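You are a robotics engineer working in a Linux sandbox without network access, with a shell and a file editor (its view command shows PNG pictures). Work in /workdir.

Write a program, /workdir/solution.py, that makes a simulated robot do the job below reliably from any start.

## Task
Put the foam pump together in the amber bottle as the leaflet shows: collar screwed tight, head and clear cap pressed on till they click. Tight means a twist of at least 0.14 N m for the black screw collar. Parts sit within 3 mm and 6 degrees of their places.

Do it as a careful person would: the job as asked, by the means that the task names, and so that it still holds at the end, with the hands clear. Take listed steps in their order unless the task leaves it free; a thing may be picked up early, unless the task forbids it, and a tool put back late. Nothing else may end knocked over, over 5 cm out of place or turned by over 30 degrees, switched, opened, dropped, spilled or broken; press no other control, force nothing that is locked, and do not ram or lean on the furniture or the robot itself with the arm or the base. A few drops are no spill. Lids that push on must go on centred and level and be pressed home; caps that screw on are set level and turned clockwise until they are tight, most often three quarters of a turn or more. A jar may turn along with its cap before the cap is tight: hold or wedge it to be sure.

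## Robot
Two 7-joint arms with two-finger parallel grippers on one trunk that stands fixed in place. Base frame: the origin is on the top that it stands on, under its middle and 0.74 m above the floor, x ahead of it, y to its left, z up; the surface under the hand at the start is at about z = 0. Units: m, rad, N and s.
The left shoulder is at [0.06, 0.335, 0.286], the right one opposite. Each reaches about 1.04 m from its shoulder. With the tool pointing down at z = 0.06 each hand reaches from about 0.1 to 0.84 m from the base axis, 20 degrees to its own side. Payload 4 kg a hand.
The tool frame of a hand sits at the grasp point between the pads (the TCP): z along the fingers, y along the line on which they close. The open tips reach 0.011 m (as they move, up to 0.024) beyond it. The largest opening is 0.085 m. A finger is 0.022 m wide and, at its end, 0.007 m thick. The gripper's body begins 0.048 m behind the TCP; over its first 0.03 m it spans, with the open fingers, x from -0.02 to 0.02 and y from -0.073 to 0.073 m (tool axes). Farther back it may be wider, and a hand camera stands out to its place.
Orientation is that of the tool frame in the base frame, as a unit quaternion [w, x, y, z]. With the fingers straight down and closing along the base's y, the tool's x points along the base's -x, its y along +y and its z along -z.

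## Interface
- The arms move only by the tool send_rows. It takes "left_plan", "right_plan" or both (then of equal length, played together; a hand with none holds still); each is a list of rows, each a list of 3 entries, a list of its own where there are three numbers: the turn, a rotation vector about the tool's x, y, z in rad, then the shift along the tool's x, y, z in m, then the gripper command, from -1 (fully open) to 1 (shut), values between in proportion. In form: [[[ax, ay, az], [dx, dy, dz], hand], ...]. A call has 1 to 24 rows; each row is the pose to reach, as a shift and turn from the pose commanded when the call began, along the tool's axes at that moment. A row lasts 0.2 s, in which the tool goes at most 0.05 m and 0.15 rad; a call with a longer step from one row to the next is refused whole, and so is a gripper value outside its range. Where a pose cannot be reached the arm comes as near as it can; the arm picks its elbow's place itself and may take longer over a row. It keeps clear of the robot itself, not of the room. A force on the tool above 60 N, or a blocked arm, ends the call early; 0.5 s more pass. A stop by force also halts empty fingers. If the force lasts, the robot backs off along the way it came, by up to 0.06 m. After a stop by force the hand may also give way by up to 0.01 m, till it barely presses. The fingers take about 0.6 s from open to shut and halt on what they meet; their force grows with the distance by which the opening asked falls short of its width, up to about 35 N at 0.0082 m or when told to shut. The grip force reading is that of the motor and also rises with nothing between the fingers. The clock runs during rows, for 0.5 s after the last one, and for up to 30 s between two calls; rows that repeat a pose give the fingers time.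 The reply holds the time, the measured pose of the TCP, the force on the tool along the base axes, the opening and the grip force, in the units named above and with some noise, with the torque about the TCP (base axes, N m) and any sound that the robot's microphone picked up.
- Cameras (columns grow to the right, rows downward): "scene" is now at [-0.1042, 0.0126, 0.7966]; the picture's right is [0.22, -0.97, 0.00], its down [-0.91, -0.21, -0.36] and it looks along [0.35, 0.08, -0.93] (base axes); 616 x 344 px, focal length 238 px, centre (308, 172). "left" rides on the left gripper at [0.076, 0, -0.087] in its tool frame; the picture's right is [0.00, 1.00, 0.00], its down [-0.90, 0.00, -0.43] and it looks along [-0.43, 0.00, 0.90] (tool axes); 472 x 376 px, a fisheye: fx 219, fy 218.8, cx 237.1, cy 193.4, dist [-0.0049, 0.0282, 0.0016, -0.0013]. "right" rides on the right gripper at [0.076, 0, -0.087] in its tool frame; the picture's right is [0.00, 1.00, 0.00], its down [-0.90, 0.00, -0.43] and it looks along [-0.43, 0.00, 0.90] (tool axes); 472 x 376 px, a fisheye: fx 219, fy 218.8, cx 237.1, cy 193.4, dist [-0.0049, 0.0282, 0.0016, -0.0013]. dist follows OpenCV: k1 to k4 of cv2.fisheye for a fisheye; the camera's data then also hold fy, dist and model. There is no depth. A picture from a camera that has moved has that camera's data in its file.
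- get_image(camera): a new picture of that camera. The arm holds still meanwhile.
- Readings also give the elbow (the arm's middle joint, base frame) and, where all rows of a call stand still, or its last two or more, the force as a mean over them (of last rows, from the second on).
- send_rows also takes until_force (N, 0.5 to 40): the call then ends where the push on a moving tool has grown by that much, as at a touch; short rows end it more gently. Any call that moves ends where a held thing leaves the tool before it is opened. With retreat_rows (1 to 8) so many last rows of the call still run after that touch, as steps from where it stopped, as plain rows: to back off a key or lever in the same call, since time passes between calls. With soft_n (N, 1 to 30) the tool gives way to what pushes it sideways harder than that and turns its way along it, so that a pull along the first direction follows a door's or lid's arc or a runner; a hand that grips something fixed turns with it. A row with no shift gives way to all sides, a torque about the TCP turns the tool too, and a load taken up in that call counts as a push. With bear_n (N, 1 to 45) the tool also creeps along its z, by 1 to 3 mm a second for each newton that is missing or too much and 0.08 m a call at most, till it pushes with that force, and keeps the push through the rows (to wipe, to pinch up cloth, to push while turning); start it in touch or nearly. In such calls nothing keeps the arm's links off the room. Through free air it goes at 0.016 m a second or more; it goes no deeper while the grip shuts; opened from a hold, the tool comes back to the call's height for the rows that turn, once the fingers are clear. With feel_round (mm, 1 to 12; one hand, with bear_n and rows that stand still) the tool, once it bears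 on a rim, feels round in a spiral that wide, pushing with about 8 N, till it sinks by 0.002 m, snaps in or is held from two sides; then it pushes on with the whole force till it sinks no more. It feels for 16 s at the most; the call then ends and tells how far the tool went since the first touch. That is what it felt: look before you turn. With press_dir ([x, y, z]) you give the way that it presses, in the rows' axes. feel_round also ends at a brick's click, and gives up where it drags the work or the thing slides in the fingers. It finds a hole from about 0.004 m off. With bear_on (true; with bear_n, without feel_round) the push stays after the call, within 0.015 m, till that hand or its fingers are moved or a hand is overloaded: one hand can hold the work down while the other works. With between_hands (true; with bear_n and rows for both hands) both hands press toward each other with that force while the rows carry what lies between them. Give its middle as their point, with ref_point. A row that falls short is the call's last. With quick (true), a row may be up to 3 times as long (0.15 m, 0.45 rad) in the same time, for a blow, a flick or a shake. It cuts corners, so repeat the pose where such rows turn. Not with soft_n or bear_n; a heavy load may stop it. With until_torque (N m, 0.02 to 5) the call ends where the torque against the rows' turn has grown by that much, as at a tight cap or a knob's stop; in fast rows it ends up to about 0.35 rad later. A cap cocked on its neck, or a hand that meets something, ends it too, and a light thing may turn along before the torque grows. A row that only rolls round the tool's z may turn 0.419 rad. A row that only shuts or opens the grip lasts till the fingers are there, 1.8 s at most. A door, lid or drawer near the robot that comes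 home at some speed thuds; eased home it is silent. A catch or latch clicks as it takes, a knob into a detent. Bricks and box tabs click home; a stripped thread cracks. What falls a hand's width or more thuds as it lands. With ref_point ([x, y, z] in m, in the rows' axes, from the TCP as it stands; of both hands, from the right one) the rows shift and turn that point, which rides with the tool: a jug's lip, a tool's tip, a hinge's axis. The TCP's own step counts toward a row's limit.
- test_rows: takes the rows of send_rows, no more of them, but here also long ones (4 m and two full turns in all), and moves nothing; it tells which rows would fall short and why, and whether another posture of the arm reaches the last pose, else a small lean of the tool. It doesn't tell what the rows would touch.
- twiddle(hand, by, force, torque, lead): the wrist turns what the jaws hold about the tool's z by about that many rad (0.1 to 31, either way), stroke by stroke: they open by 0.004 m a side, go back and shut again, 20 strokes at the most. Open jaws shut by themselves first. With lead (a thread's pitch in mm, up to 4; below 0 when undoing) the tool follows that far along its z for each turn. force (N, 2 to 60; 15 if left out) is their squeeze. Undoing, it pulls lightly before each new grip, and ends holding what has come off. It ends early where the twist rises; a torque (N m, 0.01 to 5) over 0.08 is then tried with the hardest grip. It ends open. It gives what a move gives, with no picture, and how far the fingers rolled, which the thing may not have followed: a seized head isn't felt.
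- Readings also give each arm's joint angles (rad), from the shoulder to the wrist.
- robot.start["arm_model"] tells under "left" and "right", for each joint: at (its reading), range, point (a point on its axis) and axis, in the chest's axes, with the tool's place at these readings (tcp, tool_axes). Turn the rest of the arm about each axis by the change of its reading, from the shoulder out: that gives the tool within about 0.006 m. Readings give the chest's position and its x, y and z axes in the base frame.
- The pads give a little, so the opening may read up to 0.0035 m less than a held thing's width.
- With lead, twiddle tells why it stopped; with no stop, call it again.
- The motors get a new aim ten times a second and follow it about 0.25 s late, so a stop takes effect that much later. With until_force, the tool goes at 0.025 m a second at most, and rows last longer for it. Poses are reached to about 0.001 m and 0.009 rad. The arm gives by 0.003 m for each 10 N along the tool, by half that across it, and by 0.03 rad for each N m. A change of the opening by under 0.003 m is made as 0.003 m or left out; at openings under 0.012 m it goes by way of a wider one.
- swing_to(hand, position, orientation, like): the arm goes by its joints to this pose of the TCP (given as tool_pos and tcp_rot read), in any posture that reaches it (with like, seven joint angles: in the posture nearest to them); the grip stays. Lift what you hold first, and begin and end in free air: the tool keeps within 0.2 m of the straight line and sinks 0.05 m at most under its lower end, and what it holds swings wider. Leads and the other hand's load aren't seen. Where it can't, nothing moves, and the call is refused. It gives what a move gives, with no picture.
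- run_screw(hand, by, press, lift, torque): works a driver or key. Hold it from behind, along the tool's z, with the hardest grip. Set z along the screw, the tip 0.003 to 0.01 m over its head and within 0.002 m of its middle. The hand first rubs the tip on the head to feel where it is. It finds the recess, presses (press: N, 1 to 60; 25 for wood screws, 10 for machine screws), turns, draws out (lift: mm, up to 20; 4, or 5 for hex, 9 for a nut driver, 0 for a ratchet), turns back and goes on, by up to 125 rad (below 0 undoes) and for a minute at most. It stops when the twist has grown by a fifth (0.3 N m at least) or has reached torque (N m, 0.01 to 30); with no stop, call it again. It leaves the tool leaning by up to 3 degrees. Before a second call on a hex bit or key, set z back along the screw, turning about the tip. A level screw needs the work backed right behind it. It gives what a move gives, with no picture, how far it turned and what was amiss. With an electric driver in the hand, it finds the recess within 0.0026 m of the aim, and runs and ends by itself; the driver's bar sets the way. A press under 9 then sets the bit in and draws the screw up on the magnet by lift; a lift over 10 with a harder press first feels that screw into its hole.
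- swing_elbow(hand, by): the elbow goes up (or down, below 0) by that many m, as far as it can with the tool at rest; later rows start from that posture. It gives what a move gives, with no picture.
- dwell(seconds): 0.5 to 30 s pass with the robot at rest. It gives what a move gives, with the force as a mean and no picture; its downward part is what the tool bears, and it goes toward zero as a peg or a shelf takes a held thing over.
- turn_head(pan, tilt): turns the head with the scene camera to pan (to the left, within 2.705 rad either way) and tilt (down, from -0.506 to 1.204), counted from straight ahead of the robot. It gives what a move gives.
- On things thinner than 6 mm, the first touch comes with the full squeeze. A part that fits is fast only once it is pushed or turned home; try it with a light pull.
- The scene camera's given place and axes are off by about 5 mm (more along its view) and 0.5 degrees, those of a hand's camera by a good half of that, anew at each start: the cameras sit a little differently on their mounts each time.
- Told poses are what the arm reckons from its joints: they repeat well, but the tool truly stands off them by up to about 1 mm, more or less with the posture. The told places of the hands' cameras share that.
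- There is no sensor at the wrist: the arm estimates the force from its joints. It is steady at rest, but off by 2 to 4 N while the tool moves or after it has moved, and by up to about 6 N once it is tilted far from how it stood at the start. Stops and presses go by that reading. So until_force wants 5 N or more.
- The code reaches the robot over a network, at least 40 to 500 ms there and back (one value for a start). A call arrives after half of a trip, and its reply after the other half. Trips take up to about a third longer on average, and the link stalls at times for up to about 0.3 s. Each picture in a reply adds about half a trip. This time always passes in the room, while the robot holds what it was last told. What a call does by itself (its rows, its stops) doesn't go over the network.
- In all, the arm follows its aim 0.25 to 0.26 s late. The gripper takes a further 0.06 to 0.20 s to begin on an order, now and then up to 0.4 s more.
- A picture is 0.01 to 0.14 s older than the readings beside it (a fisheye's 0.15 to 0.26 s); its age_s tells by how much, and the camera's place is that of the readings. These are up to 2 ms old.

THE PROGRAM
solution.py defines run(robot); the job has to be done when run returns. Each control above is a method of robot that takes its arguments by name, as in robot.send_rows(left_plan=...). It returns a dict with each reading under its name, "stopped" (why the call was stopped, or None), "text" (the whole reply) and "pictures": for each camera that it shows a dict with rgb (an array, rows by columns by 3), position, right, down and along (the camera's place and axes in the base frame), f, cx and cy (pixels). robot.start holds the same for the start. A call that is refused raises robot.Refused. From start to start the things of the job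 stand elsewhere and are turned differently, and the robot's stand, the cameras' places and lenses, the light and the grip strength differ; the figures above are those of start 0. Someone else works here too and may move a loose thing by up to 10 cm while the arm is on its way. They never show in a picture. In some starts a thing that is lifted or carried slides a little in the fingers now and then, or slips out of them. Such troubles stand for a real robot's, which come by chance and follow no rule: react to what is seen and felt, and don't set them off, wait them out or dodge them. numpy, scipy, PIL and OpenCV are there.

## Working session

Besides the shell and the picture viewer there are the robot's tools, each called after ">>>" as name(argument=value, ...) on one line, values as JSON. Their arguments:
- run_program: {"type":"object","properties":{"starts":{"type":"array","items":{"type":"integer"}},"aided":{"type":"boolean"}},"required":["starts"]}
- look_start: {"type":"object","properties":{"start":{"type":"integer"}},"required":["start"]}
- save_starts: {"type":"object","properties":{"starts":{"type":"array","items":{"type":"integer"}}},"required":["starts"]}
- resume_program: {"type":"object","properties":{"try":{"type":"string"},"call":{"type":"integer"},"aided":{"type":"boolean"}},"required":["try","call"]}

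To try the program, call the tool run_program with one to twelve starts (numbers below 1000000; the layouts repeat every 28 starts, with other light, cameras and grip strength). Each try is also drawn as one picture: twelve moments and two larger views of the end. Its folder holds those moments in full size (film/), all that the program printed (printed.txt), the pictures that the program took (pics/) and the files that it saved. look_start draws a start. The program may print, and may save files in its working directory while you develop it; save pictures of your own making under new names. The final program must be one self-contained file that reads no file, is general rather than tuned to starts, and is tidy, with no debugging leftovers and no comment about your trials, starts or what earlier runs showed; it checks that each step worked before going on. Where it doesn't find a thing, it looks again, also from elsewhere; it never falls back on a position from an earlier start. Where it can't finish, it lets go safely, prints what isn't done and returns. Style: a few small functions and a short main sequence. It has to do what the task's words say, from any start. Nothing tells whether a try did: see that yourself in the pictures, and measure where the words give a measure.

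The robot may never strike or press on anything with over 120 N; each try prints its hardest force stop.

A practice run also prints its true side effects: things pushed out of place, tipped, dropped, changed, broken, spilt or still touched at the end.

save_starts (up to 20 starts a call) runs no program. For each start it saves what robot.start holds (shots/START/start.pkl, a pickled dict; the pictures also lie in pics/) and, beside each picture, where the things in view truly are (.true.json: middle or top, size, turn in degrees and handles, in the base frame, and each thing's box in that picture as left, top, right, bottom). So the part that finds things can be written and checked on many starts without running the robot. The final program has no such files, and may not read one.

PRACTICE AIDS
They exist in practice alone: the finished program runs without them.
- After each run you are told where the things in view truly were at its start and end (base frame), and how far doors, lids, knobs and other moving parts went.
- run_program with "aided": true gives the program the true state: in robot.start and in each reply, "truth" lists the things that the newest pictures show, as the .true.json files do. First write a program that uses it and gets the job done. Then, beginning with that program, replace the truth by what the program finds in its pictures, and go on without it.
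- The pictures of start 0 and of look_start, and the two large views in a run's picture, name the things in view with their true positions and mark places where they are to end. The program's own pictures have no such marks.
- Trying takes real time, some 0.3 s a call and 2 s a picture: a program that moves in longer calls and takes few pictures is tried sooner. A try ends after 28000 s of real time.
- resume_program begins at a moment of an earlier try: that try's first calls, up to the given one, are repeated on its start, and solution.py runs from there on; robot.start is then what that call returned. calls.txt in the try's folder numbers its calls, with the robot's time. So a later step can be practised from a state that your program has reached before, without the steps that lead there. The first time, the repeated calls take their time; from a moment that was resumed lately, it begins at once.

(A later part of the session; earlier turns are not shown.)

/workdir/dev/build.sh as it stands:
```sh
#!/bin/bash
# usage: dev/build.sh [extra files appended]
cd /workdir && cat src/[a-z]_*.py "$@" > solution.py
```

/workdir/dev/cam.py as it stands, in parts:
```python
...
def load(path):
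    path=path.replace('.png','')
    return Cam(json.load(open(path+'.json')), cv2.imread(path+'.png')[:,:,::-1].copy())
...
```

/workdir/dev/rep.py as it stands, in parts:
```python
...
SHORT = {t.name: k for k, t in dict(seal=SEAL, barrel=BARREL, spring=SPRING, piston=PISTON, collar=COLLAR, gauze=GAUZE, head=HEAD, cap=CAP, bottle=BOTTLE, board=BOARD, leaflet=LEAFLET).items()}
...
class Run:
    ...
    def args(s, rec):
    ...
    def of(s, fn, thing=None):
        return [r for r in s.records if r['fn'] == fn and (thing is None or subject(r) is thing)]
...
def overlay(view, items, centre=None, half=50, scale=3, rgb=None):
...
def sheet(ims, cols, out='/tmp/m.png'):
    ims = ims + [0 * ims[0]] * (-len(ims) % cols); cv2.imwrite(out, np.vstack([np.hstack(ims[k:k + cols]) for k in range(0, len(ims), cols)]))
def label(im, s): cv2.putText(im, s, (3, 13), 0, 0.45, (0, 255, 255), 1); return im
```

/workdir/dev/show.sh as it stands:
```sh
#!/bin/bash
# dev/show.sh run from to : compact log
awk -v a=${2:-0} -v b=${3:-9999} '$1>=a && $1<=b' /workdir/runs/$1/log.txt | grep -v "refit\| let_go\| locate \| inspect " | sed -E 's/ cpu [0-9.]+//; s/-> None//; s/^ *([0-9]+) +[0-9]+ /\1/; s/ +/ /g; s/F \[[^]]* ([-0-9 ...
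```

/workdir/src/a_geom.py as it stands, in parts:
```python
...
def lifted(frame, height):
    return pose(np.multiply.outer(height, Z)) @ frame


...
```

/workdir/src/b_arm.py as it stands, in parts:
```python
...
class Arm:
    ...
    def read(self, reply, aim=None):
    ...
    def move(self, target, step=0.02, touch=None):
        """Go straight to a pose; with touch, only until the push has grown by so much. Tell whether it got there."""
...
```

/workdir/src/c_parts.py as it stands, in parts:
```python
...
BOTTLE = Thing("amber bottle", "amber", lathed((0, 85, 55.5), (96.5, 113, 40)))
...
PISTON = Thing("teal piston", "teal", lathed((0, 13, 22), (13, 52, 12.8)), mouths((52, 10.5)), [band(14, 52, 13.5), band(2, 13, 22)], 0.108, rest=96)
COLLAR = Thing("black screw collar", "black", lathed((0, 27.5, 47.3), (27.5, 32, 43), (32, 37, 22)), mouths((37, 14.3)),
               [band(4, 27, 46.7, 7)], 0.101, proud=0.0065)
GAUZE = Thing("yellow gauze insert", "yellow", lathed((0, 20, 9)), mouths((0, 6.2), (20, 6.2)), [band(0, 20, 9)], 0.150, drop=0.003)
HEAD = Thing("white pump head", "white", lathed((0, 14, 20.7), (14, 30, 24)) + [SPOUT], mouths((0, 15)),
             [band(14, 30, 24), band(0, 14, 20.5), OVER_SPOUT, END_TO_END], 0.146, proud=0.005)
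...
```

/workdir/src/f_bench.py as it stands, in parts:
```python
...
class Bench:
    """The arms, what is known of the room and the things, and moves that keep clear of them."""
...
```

```bash
cd /workdir; dev/show.sh 064_start42 0 9999 200 | sed -n '/add head/,$p' | head -150
```

```text
270add head 
275 spot head -> True q0.21/443 [1.7 0.5 -0.5] tilt 90/90
275 pick head left w20.5 g1.1 tilt 90 vert 0 h 0 op 9
276 grip left [38.5] -> [38.9] gf 0.0 Fz -2.7
278 confirm head -> q0.32/315 [1.4 -0.5 -0.5] tilt 90/90
280 move left touch 6.0 True at [45.4 -141.1 27.5] short [-0.3 0.5 -0.6] Fz 0. w [38.9]
281 grip left [17.5] -> [19.7] gf 17.6 Fz 0.2
282 put left 
290 watchers left -> 
292 check_hold left -> q0.12/399 [0.3 -0.0 0.2] tilt 0/0
292 confirm bottle -> q0.16/1678 [-0.5 0.4 -0.5] tilt 0/0
294 move left touch 12.0 True at [158.2 190.7 154.3] short [-1.1 -0.7 5.6] Fz 8.3 w [19.7]
297 check_hold left -> q0.15/325 [-0.2 -0.1 0.4] tilt 0/0
297 confirm bottle -> q0.12/1601 [-2.1 0.5 -0.5] tilt 0/0
299 move left touch 12.0 True at [156.8 191.0 154.1] short [-1.2 -0.6 5.1] Fz 8.4 w [19.7]
302 move left touch 12.0 True at [158.2 191.1 154.1] short [-1.1 -0.5 5.1] Fz 7.8 w [19.7]
305 move left touch 12.0 True at [158.0 192.1 153.9] short [-0.6 -0.6 4.9] Fz 7.4 w [19.7]
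308 move left touch 12.0 True at [156.8 192.2 154.2] short [-0.5 -0.5 5.2] Fz 8.2 w [19.7]
311 move left touch 12.0 True at [155.6 191.3 154.4] short [-1.1 -0.3 5.4] Fz 8.9 w [19.7]
314 move left touch 12.0 True at [156.5 190.5 154.2] short [-0.8 0.1 5.2] Fz 8. w [19.7]
317 move left touch 12.0 True at [158.0 190.1 154.1] short [-0.6 -0.3 5.1] Fz 7.5 w [19.7]
320 check_hold left -> q0.14/331 [0.6 0.3 -0.4] tilt 0/0
320 confirm bottle -> q0.12/1605 [-1.8 0.7 -0.5] tilt 0/0
322 move left touch 12.0 True at [156.1 191.1 154.2] short [-1.2 -0.6 5.3] Fz 7.5 w [19.7]
325 move left touch 12.0 False at [157.7 191.1 154.7] short [-0.9 -0.6 5.8] Fz -0.9 w [19.7]
328 move left touch 12.0 True at [157.2 192.2 154.0] short [-0.7 -0.6 5.1] Fz 8.1 w [19.7]
331 move left touch 12.0 True at [155.5 192.4 154.3] short [-1.1 -0.4 5.4] Fz 8.9 w [19.7]
334 move left touch 12.0 False at [155.4 191.2 155.0] short [-0.6 -0.5 6.1] Fz -2. w [19.7]
337 move left touch 12.0 True at [156.0 190.0 154.4] short [-0.6 -0.6 5.5] Fz 8.7 w [19.7]
340 move left touch 12.0 False at [157.6 190.7 154.3] short [-0.3 0.1 5.4] Fz -0.9 w [19.7]
343 move left touch 12.0 True at [158.3 191.5 153.8] short [-1.6 -0.2 4.9] Fz 10. w [19.7]
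346 move left touch 12.0 True at [158.3 192.6 154.1] short [-1.2 -0.4 5.2] Fz 9.3 w [19.7]
349 move left touch 12.0 True at [157.7 193.1 154.0] short [-0.9 -0.9 5.1] Fz 7.8 w [19.7]
352 move left touch 12.0 True at [156.7 193.7 154.2] short [-0.6 -0.6 5.3] Fz 7.7 w [19.7]
355 move left touch 12.0 True at [155.4 193.0 154.4] short [-0.6 -1.0 5.5] Fz 8.7 w [19.7]
358 move left touch 12.0 False at [154.4 192.8 154.9] short [-0.6 -0.2 6.0] Fz -1.3 w [19.7]
361 move left touch 12.0 False at [154.0 191.0 154.9] short [-0.7 -0.7 6.0] Fz -2.4 w [19.7]
364 move left touch 12.0 False at [154.4 189.9 154.9] short [-0.6 -0.5 6.0] Fz -1.8 w [19.7]
367 move left touch 12.0 False at [155.2 189.3 154.8] short [-0.8 -0.1 5.9] Fz -2.7 w [19.7]
370 move left touch 12.0 False at [157.3 188.4 154.7] short [0.0 -0.7 5.8] Fz -0.7 w [19.7]
373 move left touch 12.0 False at [157.8 189.5 154.6] short [-0.8 0.1 5.7] Fz -0.8 w [19.7]
376 move left touch 12.0 False at [158.8 189.6 154.5] short [-0.7 -0.8 5.6] Fz -0.1 w [19.7]
378 TRUTH moved head [0.154, 0.175, 0.171] -> [0.158, 0.17, 0.17] tilt 27
378 grip left [38.5] -> [38.9] gf 0.1 Fz -2.
388 confirm bottle -> q0.14/1861 [-0.7 -0.5 -0.5] tilt 0/0
388 spot_fitted head -> q0.33/504 [-0.8 -0.3 -0.8] tilt 27/27 true [0.158, 0.17, 0.17]
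393 confirm bottle -> q0.14/3620 [-0.4 -0.7 -0.5] tilt 0/0
393 spot_fitted head -> q0.37/936 [-0.3 -0.4 -1.1] tilt 27/27 true [0.158, 0.17, 0.17]
393 TROUBLE it is not in its place
393 recover head 
402 spot bottle -> True q0.15/1382 [1.9 0.7 -0.5] tilt 0/0
406 confirm bottle -> q0.11/1784 [1.4 0.4 -0.5] tilt 0/0
406 spot_fitted head -> q0.28/482 [1.6 0.8 -1.5] tilt 26/27 true [0.158, 0.17, 0.17]
410 confirm bottle -> q0.12/3602 [0.8 -0.1 -0.5] tilt 0/0
410 spot_fitted head -> q0.31/985 [1.2 0.6 -1.8] tilt 27/27 true [0.158, 0.17, 0.17]
410 TROUBLE it is not in its place
410 pick head right w24.0 g0.6 tilt 15 vert 13 h 10 op 9
411 grip right [42.0] -> [42.5] gf 0.0 Fz -0.5
416 confirm head -> q0.39/238 [0.8 -0.3 -1.8] tilt 27/27
418 move right touch 6.0 True at [154.1 170.6 179.5] short [0.2 0.2 -0.1] Fz 1. w [42.5]
419 grip right [21.0] -> [24.0] gf 18.2 Fz 1.2
420 put right 
423 watchers right -> 
425 check_hold right -> q0.03/361 [1.9 0.7 -1.2] tilt 0/2
425 confirm bottle -> q0.21/1496 [1.6 0.4 -0.5] tilt 0/0
427 move right touch 12.0 True at [146.9 176.8 177.5] short [0.6 1.3 4.9] Fz 8.4 w [24.0]
430 check_hold right -> q0.07/353 [2.0 0.5 -1.1] tilt 0/2
430 confirm bottle -> q0.22/1429 [1.1 1.8 -0.5] tilt 0/0
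432 move right touch 12.0 True at [146.0 178.0 177.4] short [0.5 0.8 5.0] Fz 6.9 w [24.0]
435 move right touch 12.0 True at [146.9 177.8 177.5] short [0.1 0.6 5.1] Fz 7.8 w [24.0]
438 move right touch 12.0 True at [146.3 178.7 177.4] short [0.1 0.3 5.0] Fz 9.2 w [24.0]
441 move right touch 12.0 True at [145.6 178.8 177.4] short [0.7 0.4 5.0] Fz 7.8 w [24.0]
444 move right touch 12.0 True at [144.8 178.1 177.4] short [0.6 0.9 5.0] Fz 8.7 w [24.0]
447 move right touch 12.0 True at [145.0 177.3 177.5] short [0.1 1.2 5.1] Fz 7.9 w [24.0]
450 move right touch 12.0 True at [146.4 177.6 177.5] short [0.2 1.5 5.1] Fz 8.3 w [24.0]
453 check_hold right -> q0.07/321 [1.7 -0.2 -1.0] tilt 0/2
453 confirm bottle -> q0.22/1404 [1.0 1.7 -0.5] tilt 0/0
455 move right touch 12.0 True at [145.6 178.0 177.3] short [0.4 0.7 5.0] Fz 8.5 w [24.0]
458 move right touch 12.0 True at [146.6 178.2 177.4] short [0.1 0.9 5.1] Fz 8.2 w [24.0]
461 move right touch 12.0 True at [146.1 179.5 177.5] short [0.3 1.0 5.2] Fz 8.8 w [24.0]
464 move right touch 12.0 True at [145.0 178.9 177.4] short [0.5 0.4 5.1] Fz 9.5 w [24.0]
467 move right touch 12.0 True at [144.7 177.8 177.4] short [0.8 0.5 5.1] Fz 8. w [24.0]
470 move right touch 12.0 True at [144.6 177.5 177.2] short [0.1 1.3 4.9] Fz 7.9 w [24.0]
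473 move right touch 12.0 True at [146.2 178.1 177.3] short [0.4 1.9 5.0] Fz 8.5 w [24.0]
476 move right touch 12.0 True at [147.4 178.1 177.4] short [-0.4 0.8 5.1] Fz 8.6 w [24.0]
479 move right touch 12.0 True at [147.6 179.3 177.4] short [0.2 0.7 5.1] Fz 8.5 w [24.0]
482 move right touch 12.0 True at [146.7 180.1 177.1] short [0.2 0.5 4.8] Fz 8.7 w [23.5]
485 move right touch 12.0 True at [145.6 180.6 177.5] short [0.4 0.7 5.2] Fz 7.3 w [23.5]
488 move right touch 12.0 True at [144.6 180.3 177.2] short [0.7 0.7 4.9] Fz 7.9 w [23.5]
491 move right touch 12.0 True at [143.8 179.6 177.0] short [0.9 1.0 4.7] Fz 8.7 w [23.5]
494 move right touch 12.0 True at [143.1 178.2 177.5] short [0.5 0.9 5.2] Fz 7.6 w [23.5]
497 move right touch 12.0 True at [143.8 177.4 177.4] short [0.9 1.4 5.1] Fz 8.1 w [23.5]
500 move right touch 12.0 True at [144.2 176.7 177.1] short [0.3 1.6 4.8] Fz 8.8 w [23.5]
503 move right touch 12.0 True at [145.1 176.1 177.5] short [-0.1 1.4 5.2] Fz 6.8 w [23.5]
506 move right touch 12.0 True at [146.4 176.4 177.5] short [-0.1 1.3 5.2] Fz 8.3 w [23.5]
509 move right touch 12.0 True at [147.5 177.5 177.2] short [0.1 1.5 4.9] Fz 8.9 w [23.5]
511 TRUTH moved head [0.154, 0.179, 0.172] -> [0.158, 0.184, 0.171] tilt 29
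511 grip right [42.0] -> [42.0] gf 0.0 Fz -1.5
512 TRUTH moved head [0.158, 0.184, 0.171] -> [0.158, 0.187, 0.169] tilt 34
518 confirm bottle -> q0.12/1832 [0.7 0.3 -0.5] tilt 0/0
518 spot_fitted head -> q0.20/494 [2.1 -1.3 1.2] tilt 34/34 true [0.158, 0.187, 0.169]
523 confirm bottle -> q0.11/3489 [0.3 0.4 -0.5] tilt 0/0
523 spot_fitted head -> q0.26/915 [1.9 -0.8 1.0] tilt 36/34 true [0.158, 0.187, 0.169]
523 TROUBLE it is not in its place
523 recover head 
529 spot bottle -> True q0.20/1557 [1.1 0.0 -0.5] tilt 0/0
533 confirm bottle -> q0.10/1779 [0.8 -0.5 -0.5] tilt 0/0
533 spot_fitted head -> q0.23/481 [2.3 -1.2 0.5] tilt 33/34 true [0.158, 0.187, 0.169]
537 confirm bottle -> q0.12/3528 [0.2 -0.3 -0.5] tilt 0/0
537 spot_fitted head -> q0.31/895 [1.7 -0.4 0.2] tilt 35/34 true [0.158, 0.187, 0.169]
537 TROUBLE it is not in its place
537 pick head right w24.0 g0.6 tilt 30 vert 9 h 12 op 9
538 grip right [42.0] -> [42.0] gf 0.2 Fz 0.2
543 confirm head -> q0.41/224 [0.8 -0.3 0.2] tilt 35/34
545 move right touch 6.0 True at [152.7 185.9 183.5] short [-0.2 0.1 -0.0] Fz -0.1 w [42.0]
546 grip right [21.0] -> [24.0] gf 18.5 Fz -0.7
547 put right 
552 watchers right -> 
554 check_hold right -> q0.11/375 [-0.6 0.7 0.4] tilt 0/2
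554 confirm bottle -> q0.18/1551 [-1.0 0.1 -0.5] tilt 0/0
556 move right touch 12.0 False at [158.0 180.0 179.5] short [0.1 0.5 6.4] Fz 2.1 w [24.0]
559 check_hold right -> q0.15/314 [-0.6 -0.0 0.5] tilt 0/2
559 confirm bottle -> q0.19/1453 [-0.6 0.3 -0.5] tilt 0/0
561 move right touch 12.0 True at [159.3 180.6 178.9] short [0.8 0.7 6.3] Fz 11.9 w [24.0]
564 move right touch 12.0 True at [159.8 180.5 178.8] short [0.0 0.6 6.2] Fz 11.9 w [24.0]
567 move right touch 12.0 True at [159.3 181.5 178.6] short [0.2 0.5 6.0] Fz 13.1 w [24.0]
570 move right touch 12.0 True at [158.4 181.7 178.6] short [0.6 0.7 6.0] Fz 12.7 w [24.0]
573 move right touch 12.0 True at [157.8 180.7 179.1] short [0.6 0.8 6.5] Fz 13. w [24.0]
576 move right touch 12.0 True at [158.8 179.4 178.7] short [1.0 0.6 6.1] Fz 11.3 w [24.0]
579 move right touch 12.0 True at [159.8 179.6 178.7] short [0.7 0.8 6.1] Fz 12.4 w [24.0]
582 check_hold right -> q0.12/295 [-1.1 0.9 0.6] tilt 0/2
582 confirm bottle -> q0.20/1442 [-0.2 -0.8 -0.5] tilt 0/0
584 move right touch 12.0 True at [159.1 179.0 178.8] short [0.3 0.6 5.9] Fz 12.6 w [24.0]
587 move right touch 12.0 True at [160.2 179.2 178.8] short [0.1 0.8 5.9] Fz 13.1 w [24.0]
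590 move right touch 12.0 True at [159.8 180.5 178.8] short [0.3 0.9 5.9] Fz 12.2 w [24.0]
593 move right touch 12.0 True at [158.5 180.4 178.7] short [0.3 0.8 5.8] Fz 12.3 w [24.0]
596 move right touch 12.0 False at [158.2 179.0 179.3] short [0.7 0.6 6.4] Fz 3.9 w [24.0]
599 move right touch 12.0 True at [158.8 178.1 178.9] short [0.6 0.8 6.0] Fz 12.6 w [24.0]
602 move right touch 12.0 True at [159.4 178.0 179.0] short [-0.1 0.7 6.1] Fz 12.6 w [24.0]
605 move right touch 12.0 True at [161.0 179.2 178.6] short [-0.4 0.8 5.7] Fz 13.8 w [24.0]
608 move right touch 12.0 True at [160.5 180.3 178.8] short [-0.6 0.6 5.9] Fz 12.8 w [24.0]
611 move right touch 12.0 True at [160.1 181.3 178.7] short [-0.0 0.6 5.8] Fz 12.8 w [24.0]
614 move right touch 12.0 True at [159.2 181.8 178.9] short [0.4 0.8 6.0] Fz 12.4 w [24.0]
617 move right touch 12.0 True at [158.1 181.0 179.0] short [0.6 0.3 6.1] Fz 12.5 w [24.0]
620 move right touch 12.0 True at [157.1 180.3 178.8] short [0.5 0.6 5.9] Fz 12.1 w [24.0]
623 move right touch 12.0 True at [156.8 179.2 179.0] short [0.6 0.8 6.1] Fz 12.8 w [24.0]
626 move right touch 12.0 True at [157.3 178.2 179.1] short [0.7 1.1 6.2] Fz 11.9 w [24.0]
629 move right touch 12.0 True at [157.8 177.6 179.1] short [0.3 1.4 6.2] Fz 12.3 w [24.0]
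632 move right touch 12.0 True at [158.5 177.4 179.0] short [-0.3 1.6 6.1] Fz 12.6 w [24.0]
635 move right touch 12.0 True at [159.8 177.7 179.0] short [-0.3 1.5 6.1] Fz 11.9 w [24.0]
```

```bash
cd /workdir; for r in runs/064*; do echo $r; grep "spot_fitted gauze" $r/log.txt | tail -1 | cut -c1-150;  dev/show.sh ${r#runs/} 0 9999 130| sed -n '/add head/,/add cap/p' | grep "pick \|check_hold\|move.*12.0\|spot_fitted\|snap\|confirm bottle" | awk '/move/{n++; if(n>2) next} !/move/{n=0} {print}' | head -9; done
```

```text
runs/064_start37
runs/064_start38
 531  1604   spot_fitted gauze ->   q0.27/154 [1.1 0.3 1.0] tilt 4/0 true [0.121, -0.204, 0.16] cpu 0.1
536 pick head right w24.0 g1.7 tilt 120 vert 60 h 14 op 4
554 pick head right w30.5 g1.1 tilt -90 vert 1 h 29 op 9
570 check_hold right -> q0.04/365 [-6.3 3.8 -3.8] tilt 0/91
570 confirm bottle -> q0.12/1107 [1.8 -0.5 -0.5] tilt 0/0
572 move right touch 12.0 False at [137.8 -209.9 184.2] short [-0.2 -0.6 6.2] Fz 5.3 w [30.1]
575 check_hold right -> q0.08/274 [-2.1 2.2 -3.5] tilt 0/91
575 confirm bottle -> q0.14/1006 [-3.2 1.0 -0.5] tilt 0/0
577 move right touch 12.0 False at [128.9 -206.9 185.1] short [-0.7 -0.7 7.3] Fz 3.6 w [30.1]
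580 move right touch 12.0 False at [130.1 -207.5 184.9] short [-0.8 -1.3 7.1] Fz 4.6 w [30.1]
runs/064_start39
 321   922   spot_fitted gauze ->   q0.30/151 [0.4 0.8 0.2] tilt 6/0 true [0.162, -0.201, 0.16] cpu 0.1
327 pick head right w20.5 g2.7 tilt -90 vert 15 h 0 op 9
341 check_hold right -> q0.22/431 [0.9 -0.9 -0.7] tilt 0/1
341 confirm bottle -> q0.13/1039 [0.6 0.3 -0.5] tilt 0/0
343 move right touch 12.0 True at [180.3 -206.9 151.9] short [-0.6 0.1 2.5] Fz 9.7 w [19.9]
352 confirm bottle -> q0.15/1794 [1.2 -0.6 -0.5] tilt 0/0
352 spot_fitted head -> q0.35/465 [1.2 -0.7 -0.6] tilt 4/3 true [0.16, -0.205, 0.167]
356 confirm bottle -> q0.16/774 [1.5 -1.7 -0.5] tilt 0/0
373 heard snap
379 confirm bottle -> q0.19/1715 [0.9 -1.0 -0.5] tilt 0/0
runs/064_start40
 254   862   spot_fitted gauze ->   q0.26/147 [0.4 0.3 0.6] tilt 2/0 true [0.167, -0.204, 0.16] cpu 0.1
261 pick head right w20.5 g1.1 tilt 90 vert 0 h 0 op 9
276 check_hold right -> q0.24/418 [0.2 -0.2 -0.8] tilt 0/1
276 confirm bottle -> q0.20/1601 [0.9 0.5 -0.5] tilt 0/0
278 move right touch 12.0 True at [181.8 -208.8 151.7] short [-0.5 -0.1 3.1] Fz 5.9 w [19.8]
288 confirm bottle -> q0.20/1733 [0.4 0.4 -0.5] tilt 0/0
288 spot_fitted head -> q0.31/467 [-0.4 0.7 -1.5] tilt 2/1 true [0.165, -0.207, 0.168]
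291 confirm bottle -> q0.21/770 [0.4 -0.5 -0.5] tilt 0/0
309 heard snap
316 confirm bottle -> q0.22/1771 [0.9 0.1 -0.5] tilt 0/0
runs/064_start41
 259   782   spot_fitted gauze ->   q0.33/152 [0.5 -0.4 0.5] tilt 3/0 true [0.184, 0.136, 0.16] cpu 0.1
266 pick head left w20.5 g2.7 tilt -90 vert 15 h 0 op 9
282 check_hold left -> q0.13/452 [-0.0 -0.5 0.7] tilt 0/1
282 confirm bottle -> q0.16/1052 [-0.7 1.0 -0.5] tilt 0/0
284 move left touch 12.0 True at [165.9 138.3 151.9] short [0.4 -0.1 2.7] Fz 9.6 w [20.5]
294 confirm bottle -> q0.17/1727 [-0.4 -0.4 -0.5] tilt 0/0
294 spot_fitted head -> q0.36/477 [-1.0 0.3 -1.3] tilt 2/1 true [0.182, 0.137, 0.167]
298 confirm bottle -> q0.17/777 [-0.8 -0.0 -0.5] tilt 0/0
311 move right touch None True at [183.3 136.2 203.3] short [-0.9 2.4 12.0] Fz 21.5 w [0.0]
314 heard snap
runs/064_start42
 270   971   spot_fitted gauze ->   q0.31/164 [0.4 -1.0 -0.4] tilt 9/0 true [0.152, 0.177, 0.16] cpu 0.1
275 pick head left w20.5 g1.1 tilt 90 vert 0 h 0 op 9
292 check_hold left -> q0.12/399 [0.3 -0.0 0.2] tilt 0/0
292 confirm bottle -> q0.16/1678 [-0.5 0.4 -0.5] tilt 0/0
294 move left touch 12.0 True at [158.2 190.7 154.3] short [-1.1 -0.7 5.6] Fz 8.3 w [19.7]
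297 check_hold left -> q0.15/325 [-0.2 -0.1 0.4] tilt 0/0
297 confirm bottle -> q0.12/1601 [-2.1 0.5 -0.5] tilt 0/0
299 move left touch 12.0 True at [156.8 191.0 154.1] short [-1.2 -0.6 5.1] Fz 8.4 w [19.7]
302 move left touch 12.0 True at [158.2 191.1 154.1] short [-1.1 -0.5 5.1] Fz 7.8 w [19.7]
320 check_hold left -> q0.14/331 [0.6 0.3 -0.4] tilt 0/0
runs/064_start43
 550  1926   spot_fitted gauze ->   q0.29/148 [0.1 -0.4 0.9] tilt 2/0 true [0.165, -0.219, 0.16] cpu 0.1
556 pick head right w20.5 g1.2 tilt -90 vert 0 h 0 op 9
574 check_hold right -> q0.19/451 [-2.7 1.9 -2.1] tilt 0/2
574 confirm bottle -> q0.17/1133 [-0.5 1.3 -0.5] tilt 0/0
576 move right touch 12.0 True at [176.8 -224.3 151.8] short [-1.0 -0.3 4.0] Fz 11.7 w [20.0]
584 confirm bottle -> q0.15/1733 [-0.1 -0.3 -0.5] tilt 0/0
584 spot_fitted head -> q0.04/517 [1.6 6.0 10.6] tilt 15/36 true [0.161, -0.231, 0.17]
591 confirm bottle -> q0.13/3459 [-0.7 -0.3 -0.5] tilt 0/0
591 spot_fitted head -> q0.19/945 [4.7 1.2 0.8] tilt 38/36 true [0.161, -0.231, 0.17]
606 confirm bottle -> q0.13/1728 [-0.2 -0.1 -0.5] tilt 0/0
runs/064_start44
 284   749   spot_fitted gauze ->   q0.35/150 [0.1 0.5 0.2] tilt 6/0 true [0.154, 0.123, 0.16] cpu 0.1
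289 pick head left w30.5 g2.1 tilt 75 vert 16 h 25 op 9
304 check_hold left -> q0.27/390 [-2.2 0.8 1.0] tilt 0/4
304 confirm bottle -> q0.21/1609 [0.8 1.2 -0.5] tilt 0/0
306 move left touch 12.0 False at [166.3 112.9 190.0] short [-1.0 0.1 11.3] Fz 5.3 w [31.2]
309 check_hold left -> q0.24/348 [-1.4 1.6 0.1] tilt 0/4
309 confirm bottle -> q0.21/1658 [1.1 1.0 -0.5] tilt 0/0
311 move left touch 12.0 False at [166.6 112.8 189.8] short [-0.8 0.4 10.8] Fz 3.4 w [31.2]
314 move left touch 12.0 False at [169.0 112.3 189.7] short [0.3 -0.1 10.7] Fz 3.4 w [31.2]
330 confirm bottle -> q0.19/1832 [0.2 1.3 -0.5] tilt 0/0
runs/064_start45
runs/064_start46
 272   796   spot_fitted gauze ->   q0.26/149 [1.5 -1.1 1.1] tilt 2/0 true [0.194, 0.173, 0.16] cpu 0.1
277 pick head left w24.0 g1.7 tilt 75 vert 17 h 18 op 9
291 check_hold left -> q0.16/416 [3.4 -1.3 0.0] tilt 0/6
291 confirm bottle -> q0.21/1708 [0.2 0.9 -0.5] tilt 0/0
293 move left touch 12.0 False at [189.3 159.3 174.6] short [0.1 0.6 5.0] Fz 5.2 w [24.4]
296 check_hold left -> q0.17/384 [4.5 0.9 0.5] tilt 6/9
296 confirm bottle -> q0.18/1623 [-0.2 0.9 -0.5] tilt 0/0
298 move left touch 12.0 False at [188.1 155.9 172.1] short [0.3 -0.2 5.5] Fz 6.5 w [24.4]
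301 move left touch 12.0 True at [189.4 156.5 169.6] short [0.3 0.4 3.0] Fz 14. w [24.4]
311 confirm bottle -> q0.22/1762 [-0.0 -0.4 -0.5] tilt 0/0
runs/064_start48
 305   916   spot_fitted gauze ->   q0.32/148 [-0.1 -0.5 0.3] tilt 4/0 true [0.186, 0.18, 0.16] cpu 0.1
311 pick head left w20.5 g1.1 tilt 90 vert 0 h 0 op 9
328 check_hold left -> q0.25/410 [-0.4 0.1 -0.7] tilt 0/1
328 confirm bottle -> q0.20/1631 [-0.9 0.1 -0.5] tilt 0/0
330 move left touch 12.0 True at [184.3 165.3 153.1] short [0.1 0.8 4.4] Fz 10.7 w [20.0]
341 confirm bottle -> q0.17/1782 [0.7 0.4 -0.5] tilt 0/0
341 spot_fitted head -> q0.29/501 [5.8 -1.2 2.7] tilt 34/35 true [0.176, 0.186, 0.171]
345 confirm bottle -> q0.16/3495 [0.3 0.5 -0.5] tilt 0/0
345 spot_fitted head -> q0.30/969 [5.3 -0.2 2.4] tilt 34/35 true [0.176, 0.186, 0.171]
355 confirm bottle -> q0.15/1724 [0.1 0.2 -0.5] tilt 0/0
runs/064_start49
 275   837   spot_fitted gauze ->   q0.32/150 [0.1 0.2 0.9] tilt 2/0 true [0.192, 0.109, 0.16] cpu 0.1
280 pick head left w30.5 g3.1 tilt -60 vert 30 h 23 op 4
295 check_hold left -> q0.29/338 [-0.6 1.1 -1.0] tilt 0/3
295 confirm bottle -> q0.18/1263 [-1.1 0.1 -0.5] tilt 0/0
297 move left touch 12.0 True at [180.8 94.6 182.8] short [0.2 0.1 4.0] Fz 9.9 w [31.3]
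305 confirm bottle -> q0.16/1758 [-1.3 -0.4 -0.5] tilt 0/0
305 spot_fitted head -> q0.31/509 [-1.6 0.5 -1.2] tilt 5/6 true [0.189, 0.109, 0.173]
311 confirm bottle -> q0.16/3540 [-0.8 -0.5 -0.5] tilt 0/0
311 spot_fitted head -> q0.33/986 [-1.3 0.6 -1.3] tilt 6/6 true [0.189, 0.109, 0.173]
320 confirm bottle -> q0.09/1849 [-0.2 -0.9 -0.5] tilt 0/0
```

```bash
cd /workdir; cat dev/rep.py; ls runs/064_start42/pics | sed -n '1,400p' | awk -F_ '$1>=285 && $1<=460' | grep png | tr '\n' ' '
```

```text
"""Replay of records: load(run) -> list of records; args(rec) rebuilds bench and views with the current sources."""
import sys, pickle, time, glob, os
exec(''.join(open(f).read() for f in sorted(glob.glob('/workdir/src/[a-z]_*.py'))) + open('/workdir/dev/aid.py').read())
np.set_printoptions(precision=3, suppress=True, linewidth=170)
SHORT = {t.name: k for k, t in dict(seal=SEAL, barrel=BARREL, spring=SPRING, piston=PISTON, collar=COLLAR, gauze=GAUZE, head=HEAD, cap=CAP, bottle=BOTTLE, board=BOARD, leaflet=LEAFLET).items()}
class R: pass
def mm(v): return '[' + ' '.join('%.1f' % (1000 * x) for x in np.ravel(v)) + ']'
def grasp_of(d):
    b = d.get('band') or dict(low=0, width=d['width'])
    return Grasp(d['tool'], min((x for p in PARTS for x in p.bands), key=lambda x: abs(x.low - b['low']) + abs(x.width - b['width'])), d['opening'], d['cost'])
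class Run:
    def __init__(s, name):
        s.dir = name if os.path.isdir(name) else glob.glob(f'/workdir/runs/{name}')[0]; s.name = os.path.basename(s.dir)
        d = pickle.load(open(s.dir + '/records.pkl', 'rb')); s.records, s.pics, s.start = d['records'], d['pics'], d['start']
    def pic(s, i): return dict(s.pics[i], rgb=cv2.imdecode(s.pics[i]['rgb'], 1))
    def bench(s, snap):
        r = R(); r.start = s.start; b = Bench(r)
        for k, v in snap.items():
            if k not in ('places', 'fitted', 'parking', 'arms'): setattr(b, k, v)
        b.places = {NAMES[k]: v for k, v in snap['places'].items()}; b.fitted = {NAMES[k]: v for k, v in snap['fitted'].items()}
        b.parking = {a: snap['parking'][a.side] for a in b.arms if a.side in snap['parking']}
        for a, d in zip(b.arms, snap['arms']):
            d = dict(d); a.chain.low, a.chain.high = d.pop('low'), d.pop('high'); vars(a).update(d)
            a.shunned = list(getattr(a, 'shunned', [])); a.part = NAMES.get(a.part); a.grasp = a.grasp and grasp_of(a.grasp)
        return b
    def args(s, rec):
        box = []
        def un(a):
            k = a[0]
            if k == 'view':
                p = un(a[1]); side = a[3] if isinstance(a[3], (str, type(None))) else next((x.side for x in box[0].arms if np.allclose(x.camera_error, a[3])), None); v = View(p, a[2], side and box[0].arms[side == 'right']); v.rgb = p['rgb']; v.frame = a[4] if len(a) > 4 else v.frame; return v
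            if k == 'pic': return s.pic(a[1])
            if k == 'thing': return NAMES[a[1]]
            if k == 'arm': return box[0].arms[a[1] == 'right']
            if k == 'bench': box.append(s.bench(a[1])); return box[0]
            if k == 'grasp': return grasp_of(a[1])
            if k == 'list': return [un(x) for x in a[1]]
            return a[1]
        return [un(a) for a in rec['args']]
    def of(s, fn, thing=None):
        return [r for r in s.records if r['fn'] == fn and (thing is None or subject(r) is thing)]
    def at(s, call, fn=None): return next(r for r in s.records if r['call'] == call and fn in (None, r['fn']))
def subject(rec):
    for a in rec['args']:
        if a[0] == 'thing': return NAMES[a[1]]
    return next((NAMES[a['part']] for a in rec['args'][0][1]['arms'] if a['part']), None)
def off(thing, place, truth):
    t = truth.get(thing.name)
    if not t or place is None: return '?'
    mid = (place @ [0.0035 * (thing is HEAD), 0, thing.height / 2, 1])[:3]
    return mm(mid - t['centre']) + ' tilt %.0f/%d' % (np.degrees(np.arccos(np.clip(place[2, 2], -1, 1))), t['tilt'])
def overlay(view, items, centre=None, half=50, scale=3, rgb=None):
    rgb = view.rgb if rgb is None else rgb
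    if centre is None: x0, y0, w, h = 0, 0, rgb.shape[1], rgb.shape[0]
    else: u = view.pixels(np.array([centre]))[0]; x0, y0, w, h = int(u[0]) - half, int(u[1]) - half, 2 * half, 2 * half
    im = cv2.warpAffine(np.ascontiguousarray(rgb[:, :, ::-1]), np.array([[scale, 0, -x0 * scale], [0, scale, -y0 * scale]], float), (int(w * scale), int(h * scale)), flags=cv2.INTER_CUBIC)
    im = (255 * (im / 255.) ** .8).astype(np.uint8)
    for k, (thing, place) in enumerate(items):
        pts = Match(thing, view, []).outline(place, 0.)[0]
        if not len(pts): continue
        a, b = np.split(view.pixels(pts, place), 2)
        for u in ((a + b) / 2 - [x0, y0]) * scale: cv2.circle(im, (int(u[0] * 16), int(u[1] * 16)), 10, [(0, 255, 0), (255, 0, 255), (0, 255, 255)][k % 3], -1, cv2.LINE_AA, 4)
    return im
def sheet(ims, cols, out='/tmp/m.png'):
    ims = ims + [0 * ims[0]] * (-len(ims) % cols); cv2.imwrite(out, np.vstack([np.hstack(ims[k:k + cols]) for k in range(0, len(ims), cols)]))
def label(im, s): cv2.putText(im, s, (3, 13), 0, 0.45, (0, 255, 255), 1); return im
288_left.png 296_right.png 297_left.png 306_left.png 308_left.png 310_left.png 312_left.png 313_scene.png 316_left.png 329_right.png 330_left.png 335_right.png 336_left.png 358_right.png 359_left.png 426_right.png 429_right.png 431_right.png 434_right.png 436_right.png 442_left.png 443_scene.png 445_left.png 447_left.png 449_left.png 451_left.png 457_right.png 
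```

```bash
cd /workdir; cat > /tmp/t67.py <<'E'
exec(open('/workdir/dev/rep.py').read())
r=Run('064_start42'); ims=[]
for rec in r.of('check_hold',HEAD)[:8]:
    b,arm,views=r.args(rec); T=rec['truth']
    print(rec['call'],[(SHORT[k],T[k]['centre'],T[k]['tilt']) for k in (HEAD.name,GAUZE.name,PISTON.name,BOTTLE.name,COLLAR.name)])
    for v in views[:1]: ims.append(label(overlay(v,[],b.places[BOTTLE][:3,3]+.16*Z,half=40,scale=5),str(rec['call'])))
sheet(ims,4)
E
python3 /tmp/t67.py
```

```text
292 [('head', [0.155, 0.176, 0.21], 0), ('gauze', [0.152, 0.177, 0.16], 0), ('piston', [0.152, 0.176, 0.134], 0), ('bottle', [0.152, 0.177, 0.057], 0), ('collar', [0.152, 0.177, 0.119], 0)]
297 [('head', [0.155, 0.176, 0.171], 0), ('gauze', [0.152, 0.177, 0.16], 1), ('piston', [0.152, 0.177, 0.134], 1), ('bottle', [0.152, 0.177, 0.057], 0), ('collar', [0.152, 0.177, 0.119], 0)]
320 [('head', [0.153, 0.175, 0.171], 0), ('gauze', [0.152, 0.177, 0.16], 1), ('piston', [0.151, 0.176, 0.134], 1), ('bottle', [0.151, 0.177, 0.057], 0), ('collar', [0.151, 0.177, 0.119], 0)]
425 [('head', [0.152, 0.178, 0.211], 2), ('gauze', [0.15, 0.177, 0.16], 0), ('piston', [0.15, 0.177, 0.134], 0), ('bottle', [0.15, 0.177, 0.057], 0), ('collar', [0.15, 0.177, 0.119], 0)]
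430 [('head', [0.153, 0.179, 0.172], 2), ('gauze', [0.15, 0.177, 0.16], 0), ('piston', [0.15, 0.177, 0.134], 0), ('bottle', [0.15, 0.177, 0.057], 0), ('collar', [0.15, 0.177, 0.119], 0)]
453 [('head', [0.153, 0.18, 0.172], 2), ('gauze', [0.15, 0.177, 0.16], 0), ('piston', [0.15, 0.177, 0.134], 1), ('bottle', [0.15, 0.177, 0.057], 0), ('collar', [0.15, 0.177, 0.119], 0)]
554 [('head', [0.147, 0.177, 0.21], 2), ('gauze', [0.149, 0.177, 0.16], 0), ('piston', [0.149, 0.177, 0.134], 0), ('bottle', [0.15, 0.178, 0.057], 0), ('collar', [0.15, 0.178, 0.119], 0)]
559 [('head', [0.146, 0.178, 0.172], 2), ('gauze', [0.149, 0.177, 0.16], 0), ('piston', [0.149, 0.177, 0.134], 0), ('bottle', [0.15, 0.178, 0.057], 0), ('collar', [0.15, 0.178, 0.119], 0)]
```

View /tmp/m.png

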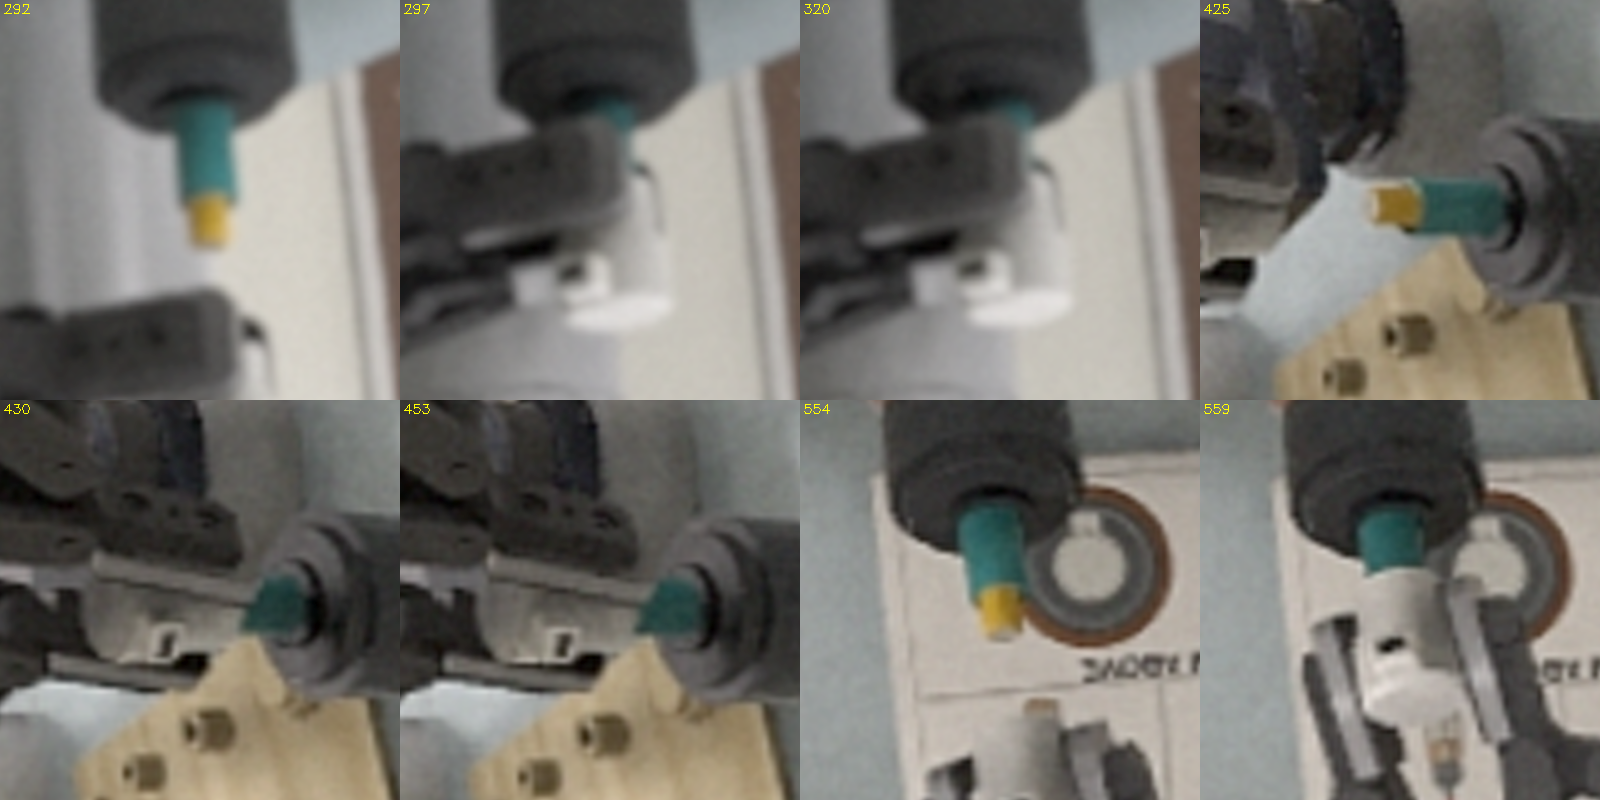

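```bash
cd /workdir; for r in runs/062* runs/064*; do echo $r; dev/show.sh ${r#runs/} 0 9999 130| sed -n '/add head/,/add cap/p' | sed -n '/press_home/,/snap/p' | awk '/move/{printf "%s/%s ", $10,$(NF-2)} /snap/{print "SNAP"}' | tr -d ']'; echo; done | grep -v '^$' | cut -c1-250; dev/show.sh 064_start48 0 9999 130| sed -n '/add head/,/add cap/p' | grep "pick \|move.*12.0\|spot_fitted\|snap" | awk '/move/{n++; if(n>3) next} !/move/{n=0} {print}' | tail -32
```

```text
runs/062_start28
runs/062_start30
205.6/3.6 205.4/6.1 204.9/8.8 204.6/11.5 204.2/14.2 203.4/18.1 203.2/20. 202.8/22.5 202.5/24.7 0.165,/0.16 SNAP
runs/062_start31
214.8/3.6 213.6/4.3 205.8/4. 205.4/5.1 205.0/9.1 204.9/10.5 203.9/16. 203.3/17.8 203.1/21.6 202.5/23. 202.1/25.7 0.137,/0.16 SNAP
runs/062_start32
205.7/3.8 205.3/6.3 205.0/9.1 204.6/11.8 204.4/13.1 203.8/16.7 203.8/18.5 203.1/21.2 202.7/24.3 202.3/25.6 202.3/28.2 -0.237,/0.16 SNAP
runs/062_start33
runs/062_start35
205.8/3.3 205.3/6.4 205.3/8.3 204.7/11.1 204.4/12.9 203.9/15.6 203.4/18.9 203.0/21.2 202.6/23.4 0.108,/0.16 SNAP
runs/062_start36
205.7/3.7 205.0/6.8 204.5/10.4 204.1/11.9 203.8/13.8 202.9/16.6 202.7/18.6 0.186,/0.16 SNAP
runs/062_start37
204.8/5.3 204.4/6.8 203.7/9.9 203.3/10.5 202.9/13.5 202.2/15.1 -0.229,/0.16 SNAP
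runs/064_start37
runs/064_start38
193.4/5.2 193.2/8.1 193.1/11.6 193.1/12.6 193.0/15.8 192.9/18.8 192.8/21.8 192.7/24.9 192.6/28.2 192.4/30.9 192.3/33.9 192.3/36.5 192.1/38.6 27.8/-0.3 152.6/10.9 -0.203,/0.16 -0.199,/0.17 208.9/4.5 208.7/6.8 207.5/7.5 206.2/8.7 205.9/10.5 205.5/13.6 
runs/064_start39
206.6/3.4 206.1/5. 205.7/8.3 205.4/10.2 205.2/12.2 204.9/13.8 204.4/16.2 203.7/19.1 203.4/21.3 202.9/24.4 202.8/26.3 -0.205,/0.16 SNAP
runs/064_start40
205.9/4.3 205.6/7.1 205.2/8.1 204.7/10.7 204.2/13.6 204.0/15.2 203.8/17.9 203.5/20.3 203.0/22.9 202.2/25.7 202.1/28.1 -0.207,/0.16 SNAP
runs/064_start41
205.7/5.9 205.5/7.9 204.9/10.6 204.4/13.1 204.1/16.5 203.6/18.8 203.3/21.5 203.0/24.5 202.6/26.1 0.137,/0.16 SNAP
runs/064_start42
runs/064_start43
205.6/6.2 205.5/8.1 205.2/11. 205.0/13.8 204.8/16.5 204.7/18.1 204.3/20.5 203.8/23.6 203.7/25.3 203.3/27.5 202.6/30.8 -0.216,/0.16 SNAP
runs/064_start44
209.3/3.2 205.5/3.9 205.3/6.6 204.9/9.3 204.4/12.3 203.6/14. 203.0/14.9 201.0/16.1 SNAP
runs/064_start45
runs/064_start46
206.1/6.4 205.7/9.6 205.5/12.1 205.1/15.5 204.7/18.4 204.4/19.8 203.9/22.9 203.5/25.9 203.1/27.4 203.0/31. 0.177,/0.16 SNAP
runs/064_start48
205.3/5.8 205.0/7.2 204.7/10.7 204.2/12.9 203.8/16.2 203.4/17.7 203.0/21.2 202.5/23.9 202.7/25.6 0.181,/0.16 SNAP
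runs/064_start49
211.3/3.9 210.7/5.5 209.7/6.8 209.1/8.3 208.3/11.5 0.108,/0.166 205.2/9.5 205.0/11.2 204.5/13.4 204.3/16.7 203.4/19.2 203.0/22.5 202.8/24.9 202.3/26.9 0.108,/0.16 SNAP
384 move right touch 12.0 True at [180.6 176.7 179.9] short [-0.0 1.1 5.8] Fz 8.8 w [24.1]
468 spot_fitted head -> q0.32/456 [0.9 0.5 -0.3] tilt 33/37 true [0.196, 0.171, 0.17]
472 spot_fitted head -> q0.31/910 [1.2 -0.2 -0.2] tilt 33/37 true [0.196, 0.171, 0.17]
487 spot_fitted head -> q0.31/423 [1.2 -0.9 -1.7] tilt 36/37 true [0.196, 0.171, 0.17]
494 spot_fitted head -> q0.34/915 [0.9 -0.5 -0.9] tilt 35/37 true [0.196, 0.171, 0.17]
494 pick head right w24.0 g0.6 tilt 15 vert 20 h 10 op 9
510 move right touch 12.0 True at [182.8 178.4 178.0] short [0.7 1.0 5.3] Fz 7.8 w [24.1]
515 move right touch 12.0 True at [182.6 178.8 177.9] short [0.5 1.1 5.2] Fz 7.8 w [24.1]
518 move right touch 12.0 True at [183.8 178.7 178.1] short [0.4 1.0 5.4] Fz 6.9 w [24.1]
601 spot_fitted head -> q0.32/532 [0.3 0.3 -1.1] tilt 2/4 true [0.189, 0.184, 0.172]
605 spot_fitted head -> q0.35/1022 [0.5 0.1 -0.3] tilt 3/4 true [0.189, 0.184, 0.172]
614 spot_fitted head -> q0.38/481 [0.3 -1.5 -0.3] tilt 1/4 true [0.189, 0.184, 0.172]
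618 spot_fitted head -> q0.31/1004 [0.1 -0.9 -1.3] tilt 2/4 true [0.189, 0.184, 0.172]
618 pick head right w24.0 g0.1 tilt -0 vert 2 h 14 op 9
637 move right touch 12.0 True at [187.1 181.5 181.4] short [0.5 1.2 4.4] Fz 6.9 w [24.1]
648 spot_fitted head -> q0.40/485 [0.3 0.1 -0.6] tilt 3/5 true [0.189, 0.184, 0.172]
655 spot_fitted head -> q0.37/990 [0.7 0.4 -1.0] tilt 3/5 true [0.189, 0.184, 0.172]
665 spot_fitted head -> q0.40/475 [0.8 0.4 -1.3] tilt 3/5 true [0.189, 0.184, 0.172]
670 spot_fitted head -> q0.36/959 [0.4 0.5 -1.0] tilt 3/5 true [0.189, 0.184, 0.172]
670 pick head right w24.0 g0.2 tilt -0 vert 3 h 18 op 9
685 move right touch 12.0 True at [186.6 181.1 185.6] short [0.2 0.6 4.7] Fz 6.7 w [24.1]
690 move right touch 12.0 True at [186.7 181.4 185.7] short [0.7 1.0 4.9] Fz 6.7 w [24.1]
693 move right touch 12.0 True at [187.4 180.7 185.7] short [0.1 0.3 4.9] Fz 6.2 w [24.1]
776 spot_fitted head -> q0.12/487 [-0.2 -5.8 6.5] tilt 16/33 true [0.197, 0.185, 0.169]
784 spot_fitted head -> q0.08/864 [-2.6 -2.0 -8.4] tilt 15/33 true [0.197, 0.185, 0.169]
797 spot_fitted head -> q0.38/456 [0.1 0.3 -0.4] tilt 34/33 true [0.197, 0.185, 0.169]
801 spot_fitted head -> q0.25/879 [0.2 -0.6 0.0] tilt 35/33 true [0.197, 0.185, 0.169]
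801 pick head left w24.0 g0.2 tilt 15 vert 20 h 14 op 9
820 move left touch 12.0 True at [188.5 177.1 179.0] short [0.5 -0.2 2.4] Fz 7.6 w [23.5]
828 spot_fitted head -> q0.29/494 [-0.6 0.1 0.1] tilt 3/2 true [0.184, 0.182, 0.167]
851 heard snap
857 spot_fitted head -> q0.45/448 [0.6 0.2 -1.2] tilt 2/1 true [0.183, 0.182, 0.161]
```

```bash
cd /workdir; grep -n "add head" runs/064_start42/log.txt runs/064_start48/log.txt; sed -n '1,3p;265,300p' runs/064_start42/calls.txt | cut -c1-150; ls dev
```

```text
runs/064_start42/log.txt:168: 270   971 add head 
runs/064_start48/log.txt:178: 305   916 add head 
1 2.0 s turn_head
2 2.3 s get_image
3 4.9 s turn_head
265 960.4 s swing_to
266 963.3 s swing_to
267 966.5 s swing_to
268 966.8 s get_image
269 971.0 s swing_to
270 971.2 s get_image
271 975.3 s swing_to
272 975.5 s get_image
273 980.0 s swing_to
274 980.2 s get_image
275 980.9 s get_image
276 989.2 s send_rows
277 990.8 s swing_to
278 991.1 s get_image
279 992.3 s send_rows
280 995.7 s send_rows
281 997.0 s send_rows
282 999.0 s send_rows
283 1001.6 s swing_to
284 1005.5 s swing_to
285 1007.4 s swing_to
286 1010.0 s swing_to
287 1013.0 s swing_to
288 1016.4 s swing_to
289 1022.6 s swing_to
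290 1028.8 s swing_to
291 1029.1 s get_image
292 1029.5 s get_image
293 1031.2 s send_rows
294 1035.2 s send_rows
295 1036.2 s send_rows
296 1036.5 s get_image
297 1036.9 s get_image
298 1038.6 s send_rows
299 1040.0 s send_rows
300 1040.9 s send_rows
aid.py
aid0.py
base0.py
build.sh
calib.py
calib0.pkl
calib1.pkl
cam.py
draw.py
dry.py
ds.py
exp1.py
exp10.py
exp11.py
exp12.py
exp13.py
exp14.py
exp15.py
exp16.py
exp17.py
exp18.py
exp2.py
exp3.py
exp4.py
exp5.py
exp6.py
exp7.py
exp8.py
exp9.py
found
holdtest.py
hook.py
kin0.py
mock0.py
mont.py
par.sh
plan0.py
plantest.py
rep.py
resume.py
resume.txt
show.sh
sub.py
t.py
t2.py
t24.pkl
t3.py
tdims.py
tparts.py
truth.py
tscene.py
util0.py
vis.py
```

```bash
cd /workdir; cat > dev/exp19.py <<'E'

def run(robot):
    import pickle
    np.set_printoptions(precision=1, suppress=True, linewidth=200)
    st = pickle.load(open('/workdir/runs/064_start42/records.pkl', 'rb'))['start']
    robot.start.update({k: st[k] for k in ('arm_model', 'chest position')})
    b = Bench(robot); a = b.arms[0]; a.opening = .0175
    def show(tag):
        T = {t['name']: t for t in a.reply.get('truth') or []}
        print(tag, 1000 * a.tool[:3, 3], 'aim', 1000 * a.aim[2, 3:], 'F', a.force, [(T[p.name]['centre'], T[p.name]['tilt'], T[p.name]['yaw']) for p in (HEAD, GAUZE, PISTON, BOTTLE) if p.name in T], a.reply.get('heard') or '')
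    show('start'); top = a.aim; f0 = a.force[2]
    for k in range(1, 16):
        a.move(lifted(top, -0.002 * k)); show(k)
        if a.clicked or a.force[2] - f0 > 36: break
    a.move(lifted(a.tool, 0)); show('relax')
E
dev/build.sh dev/aid.py dev/exp19.py
```

```text
(no output)
```

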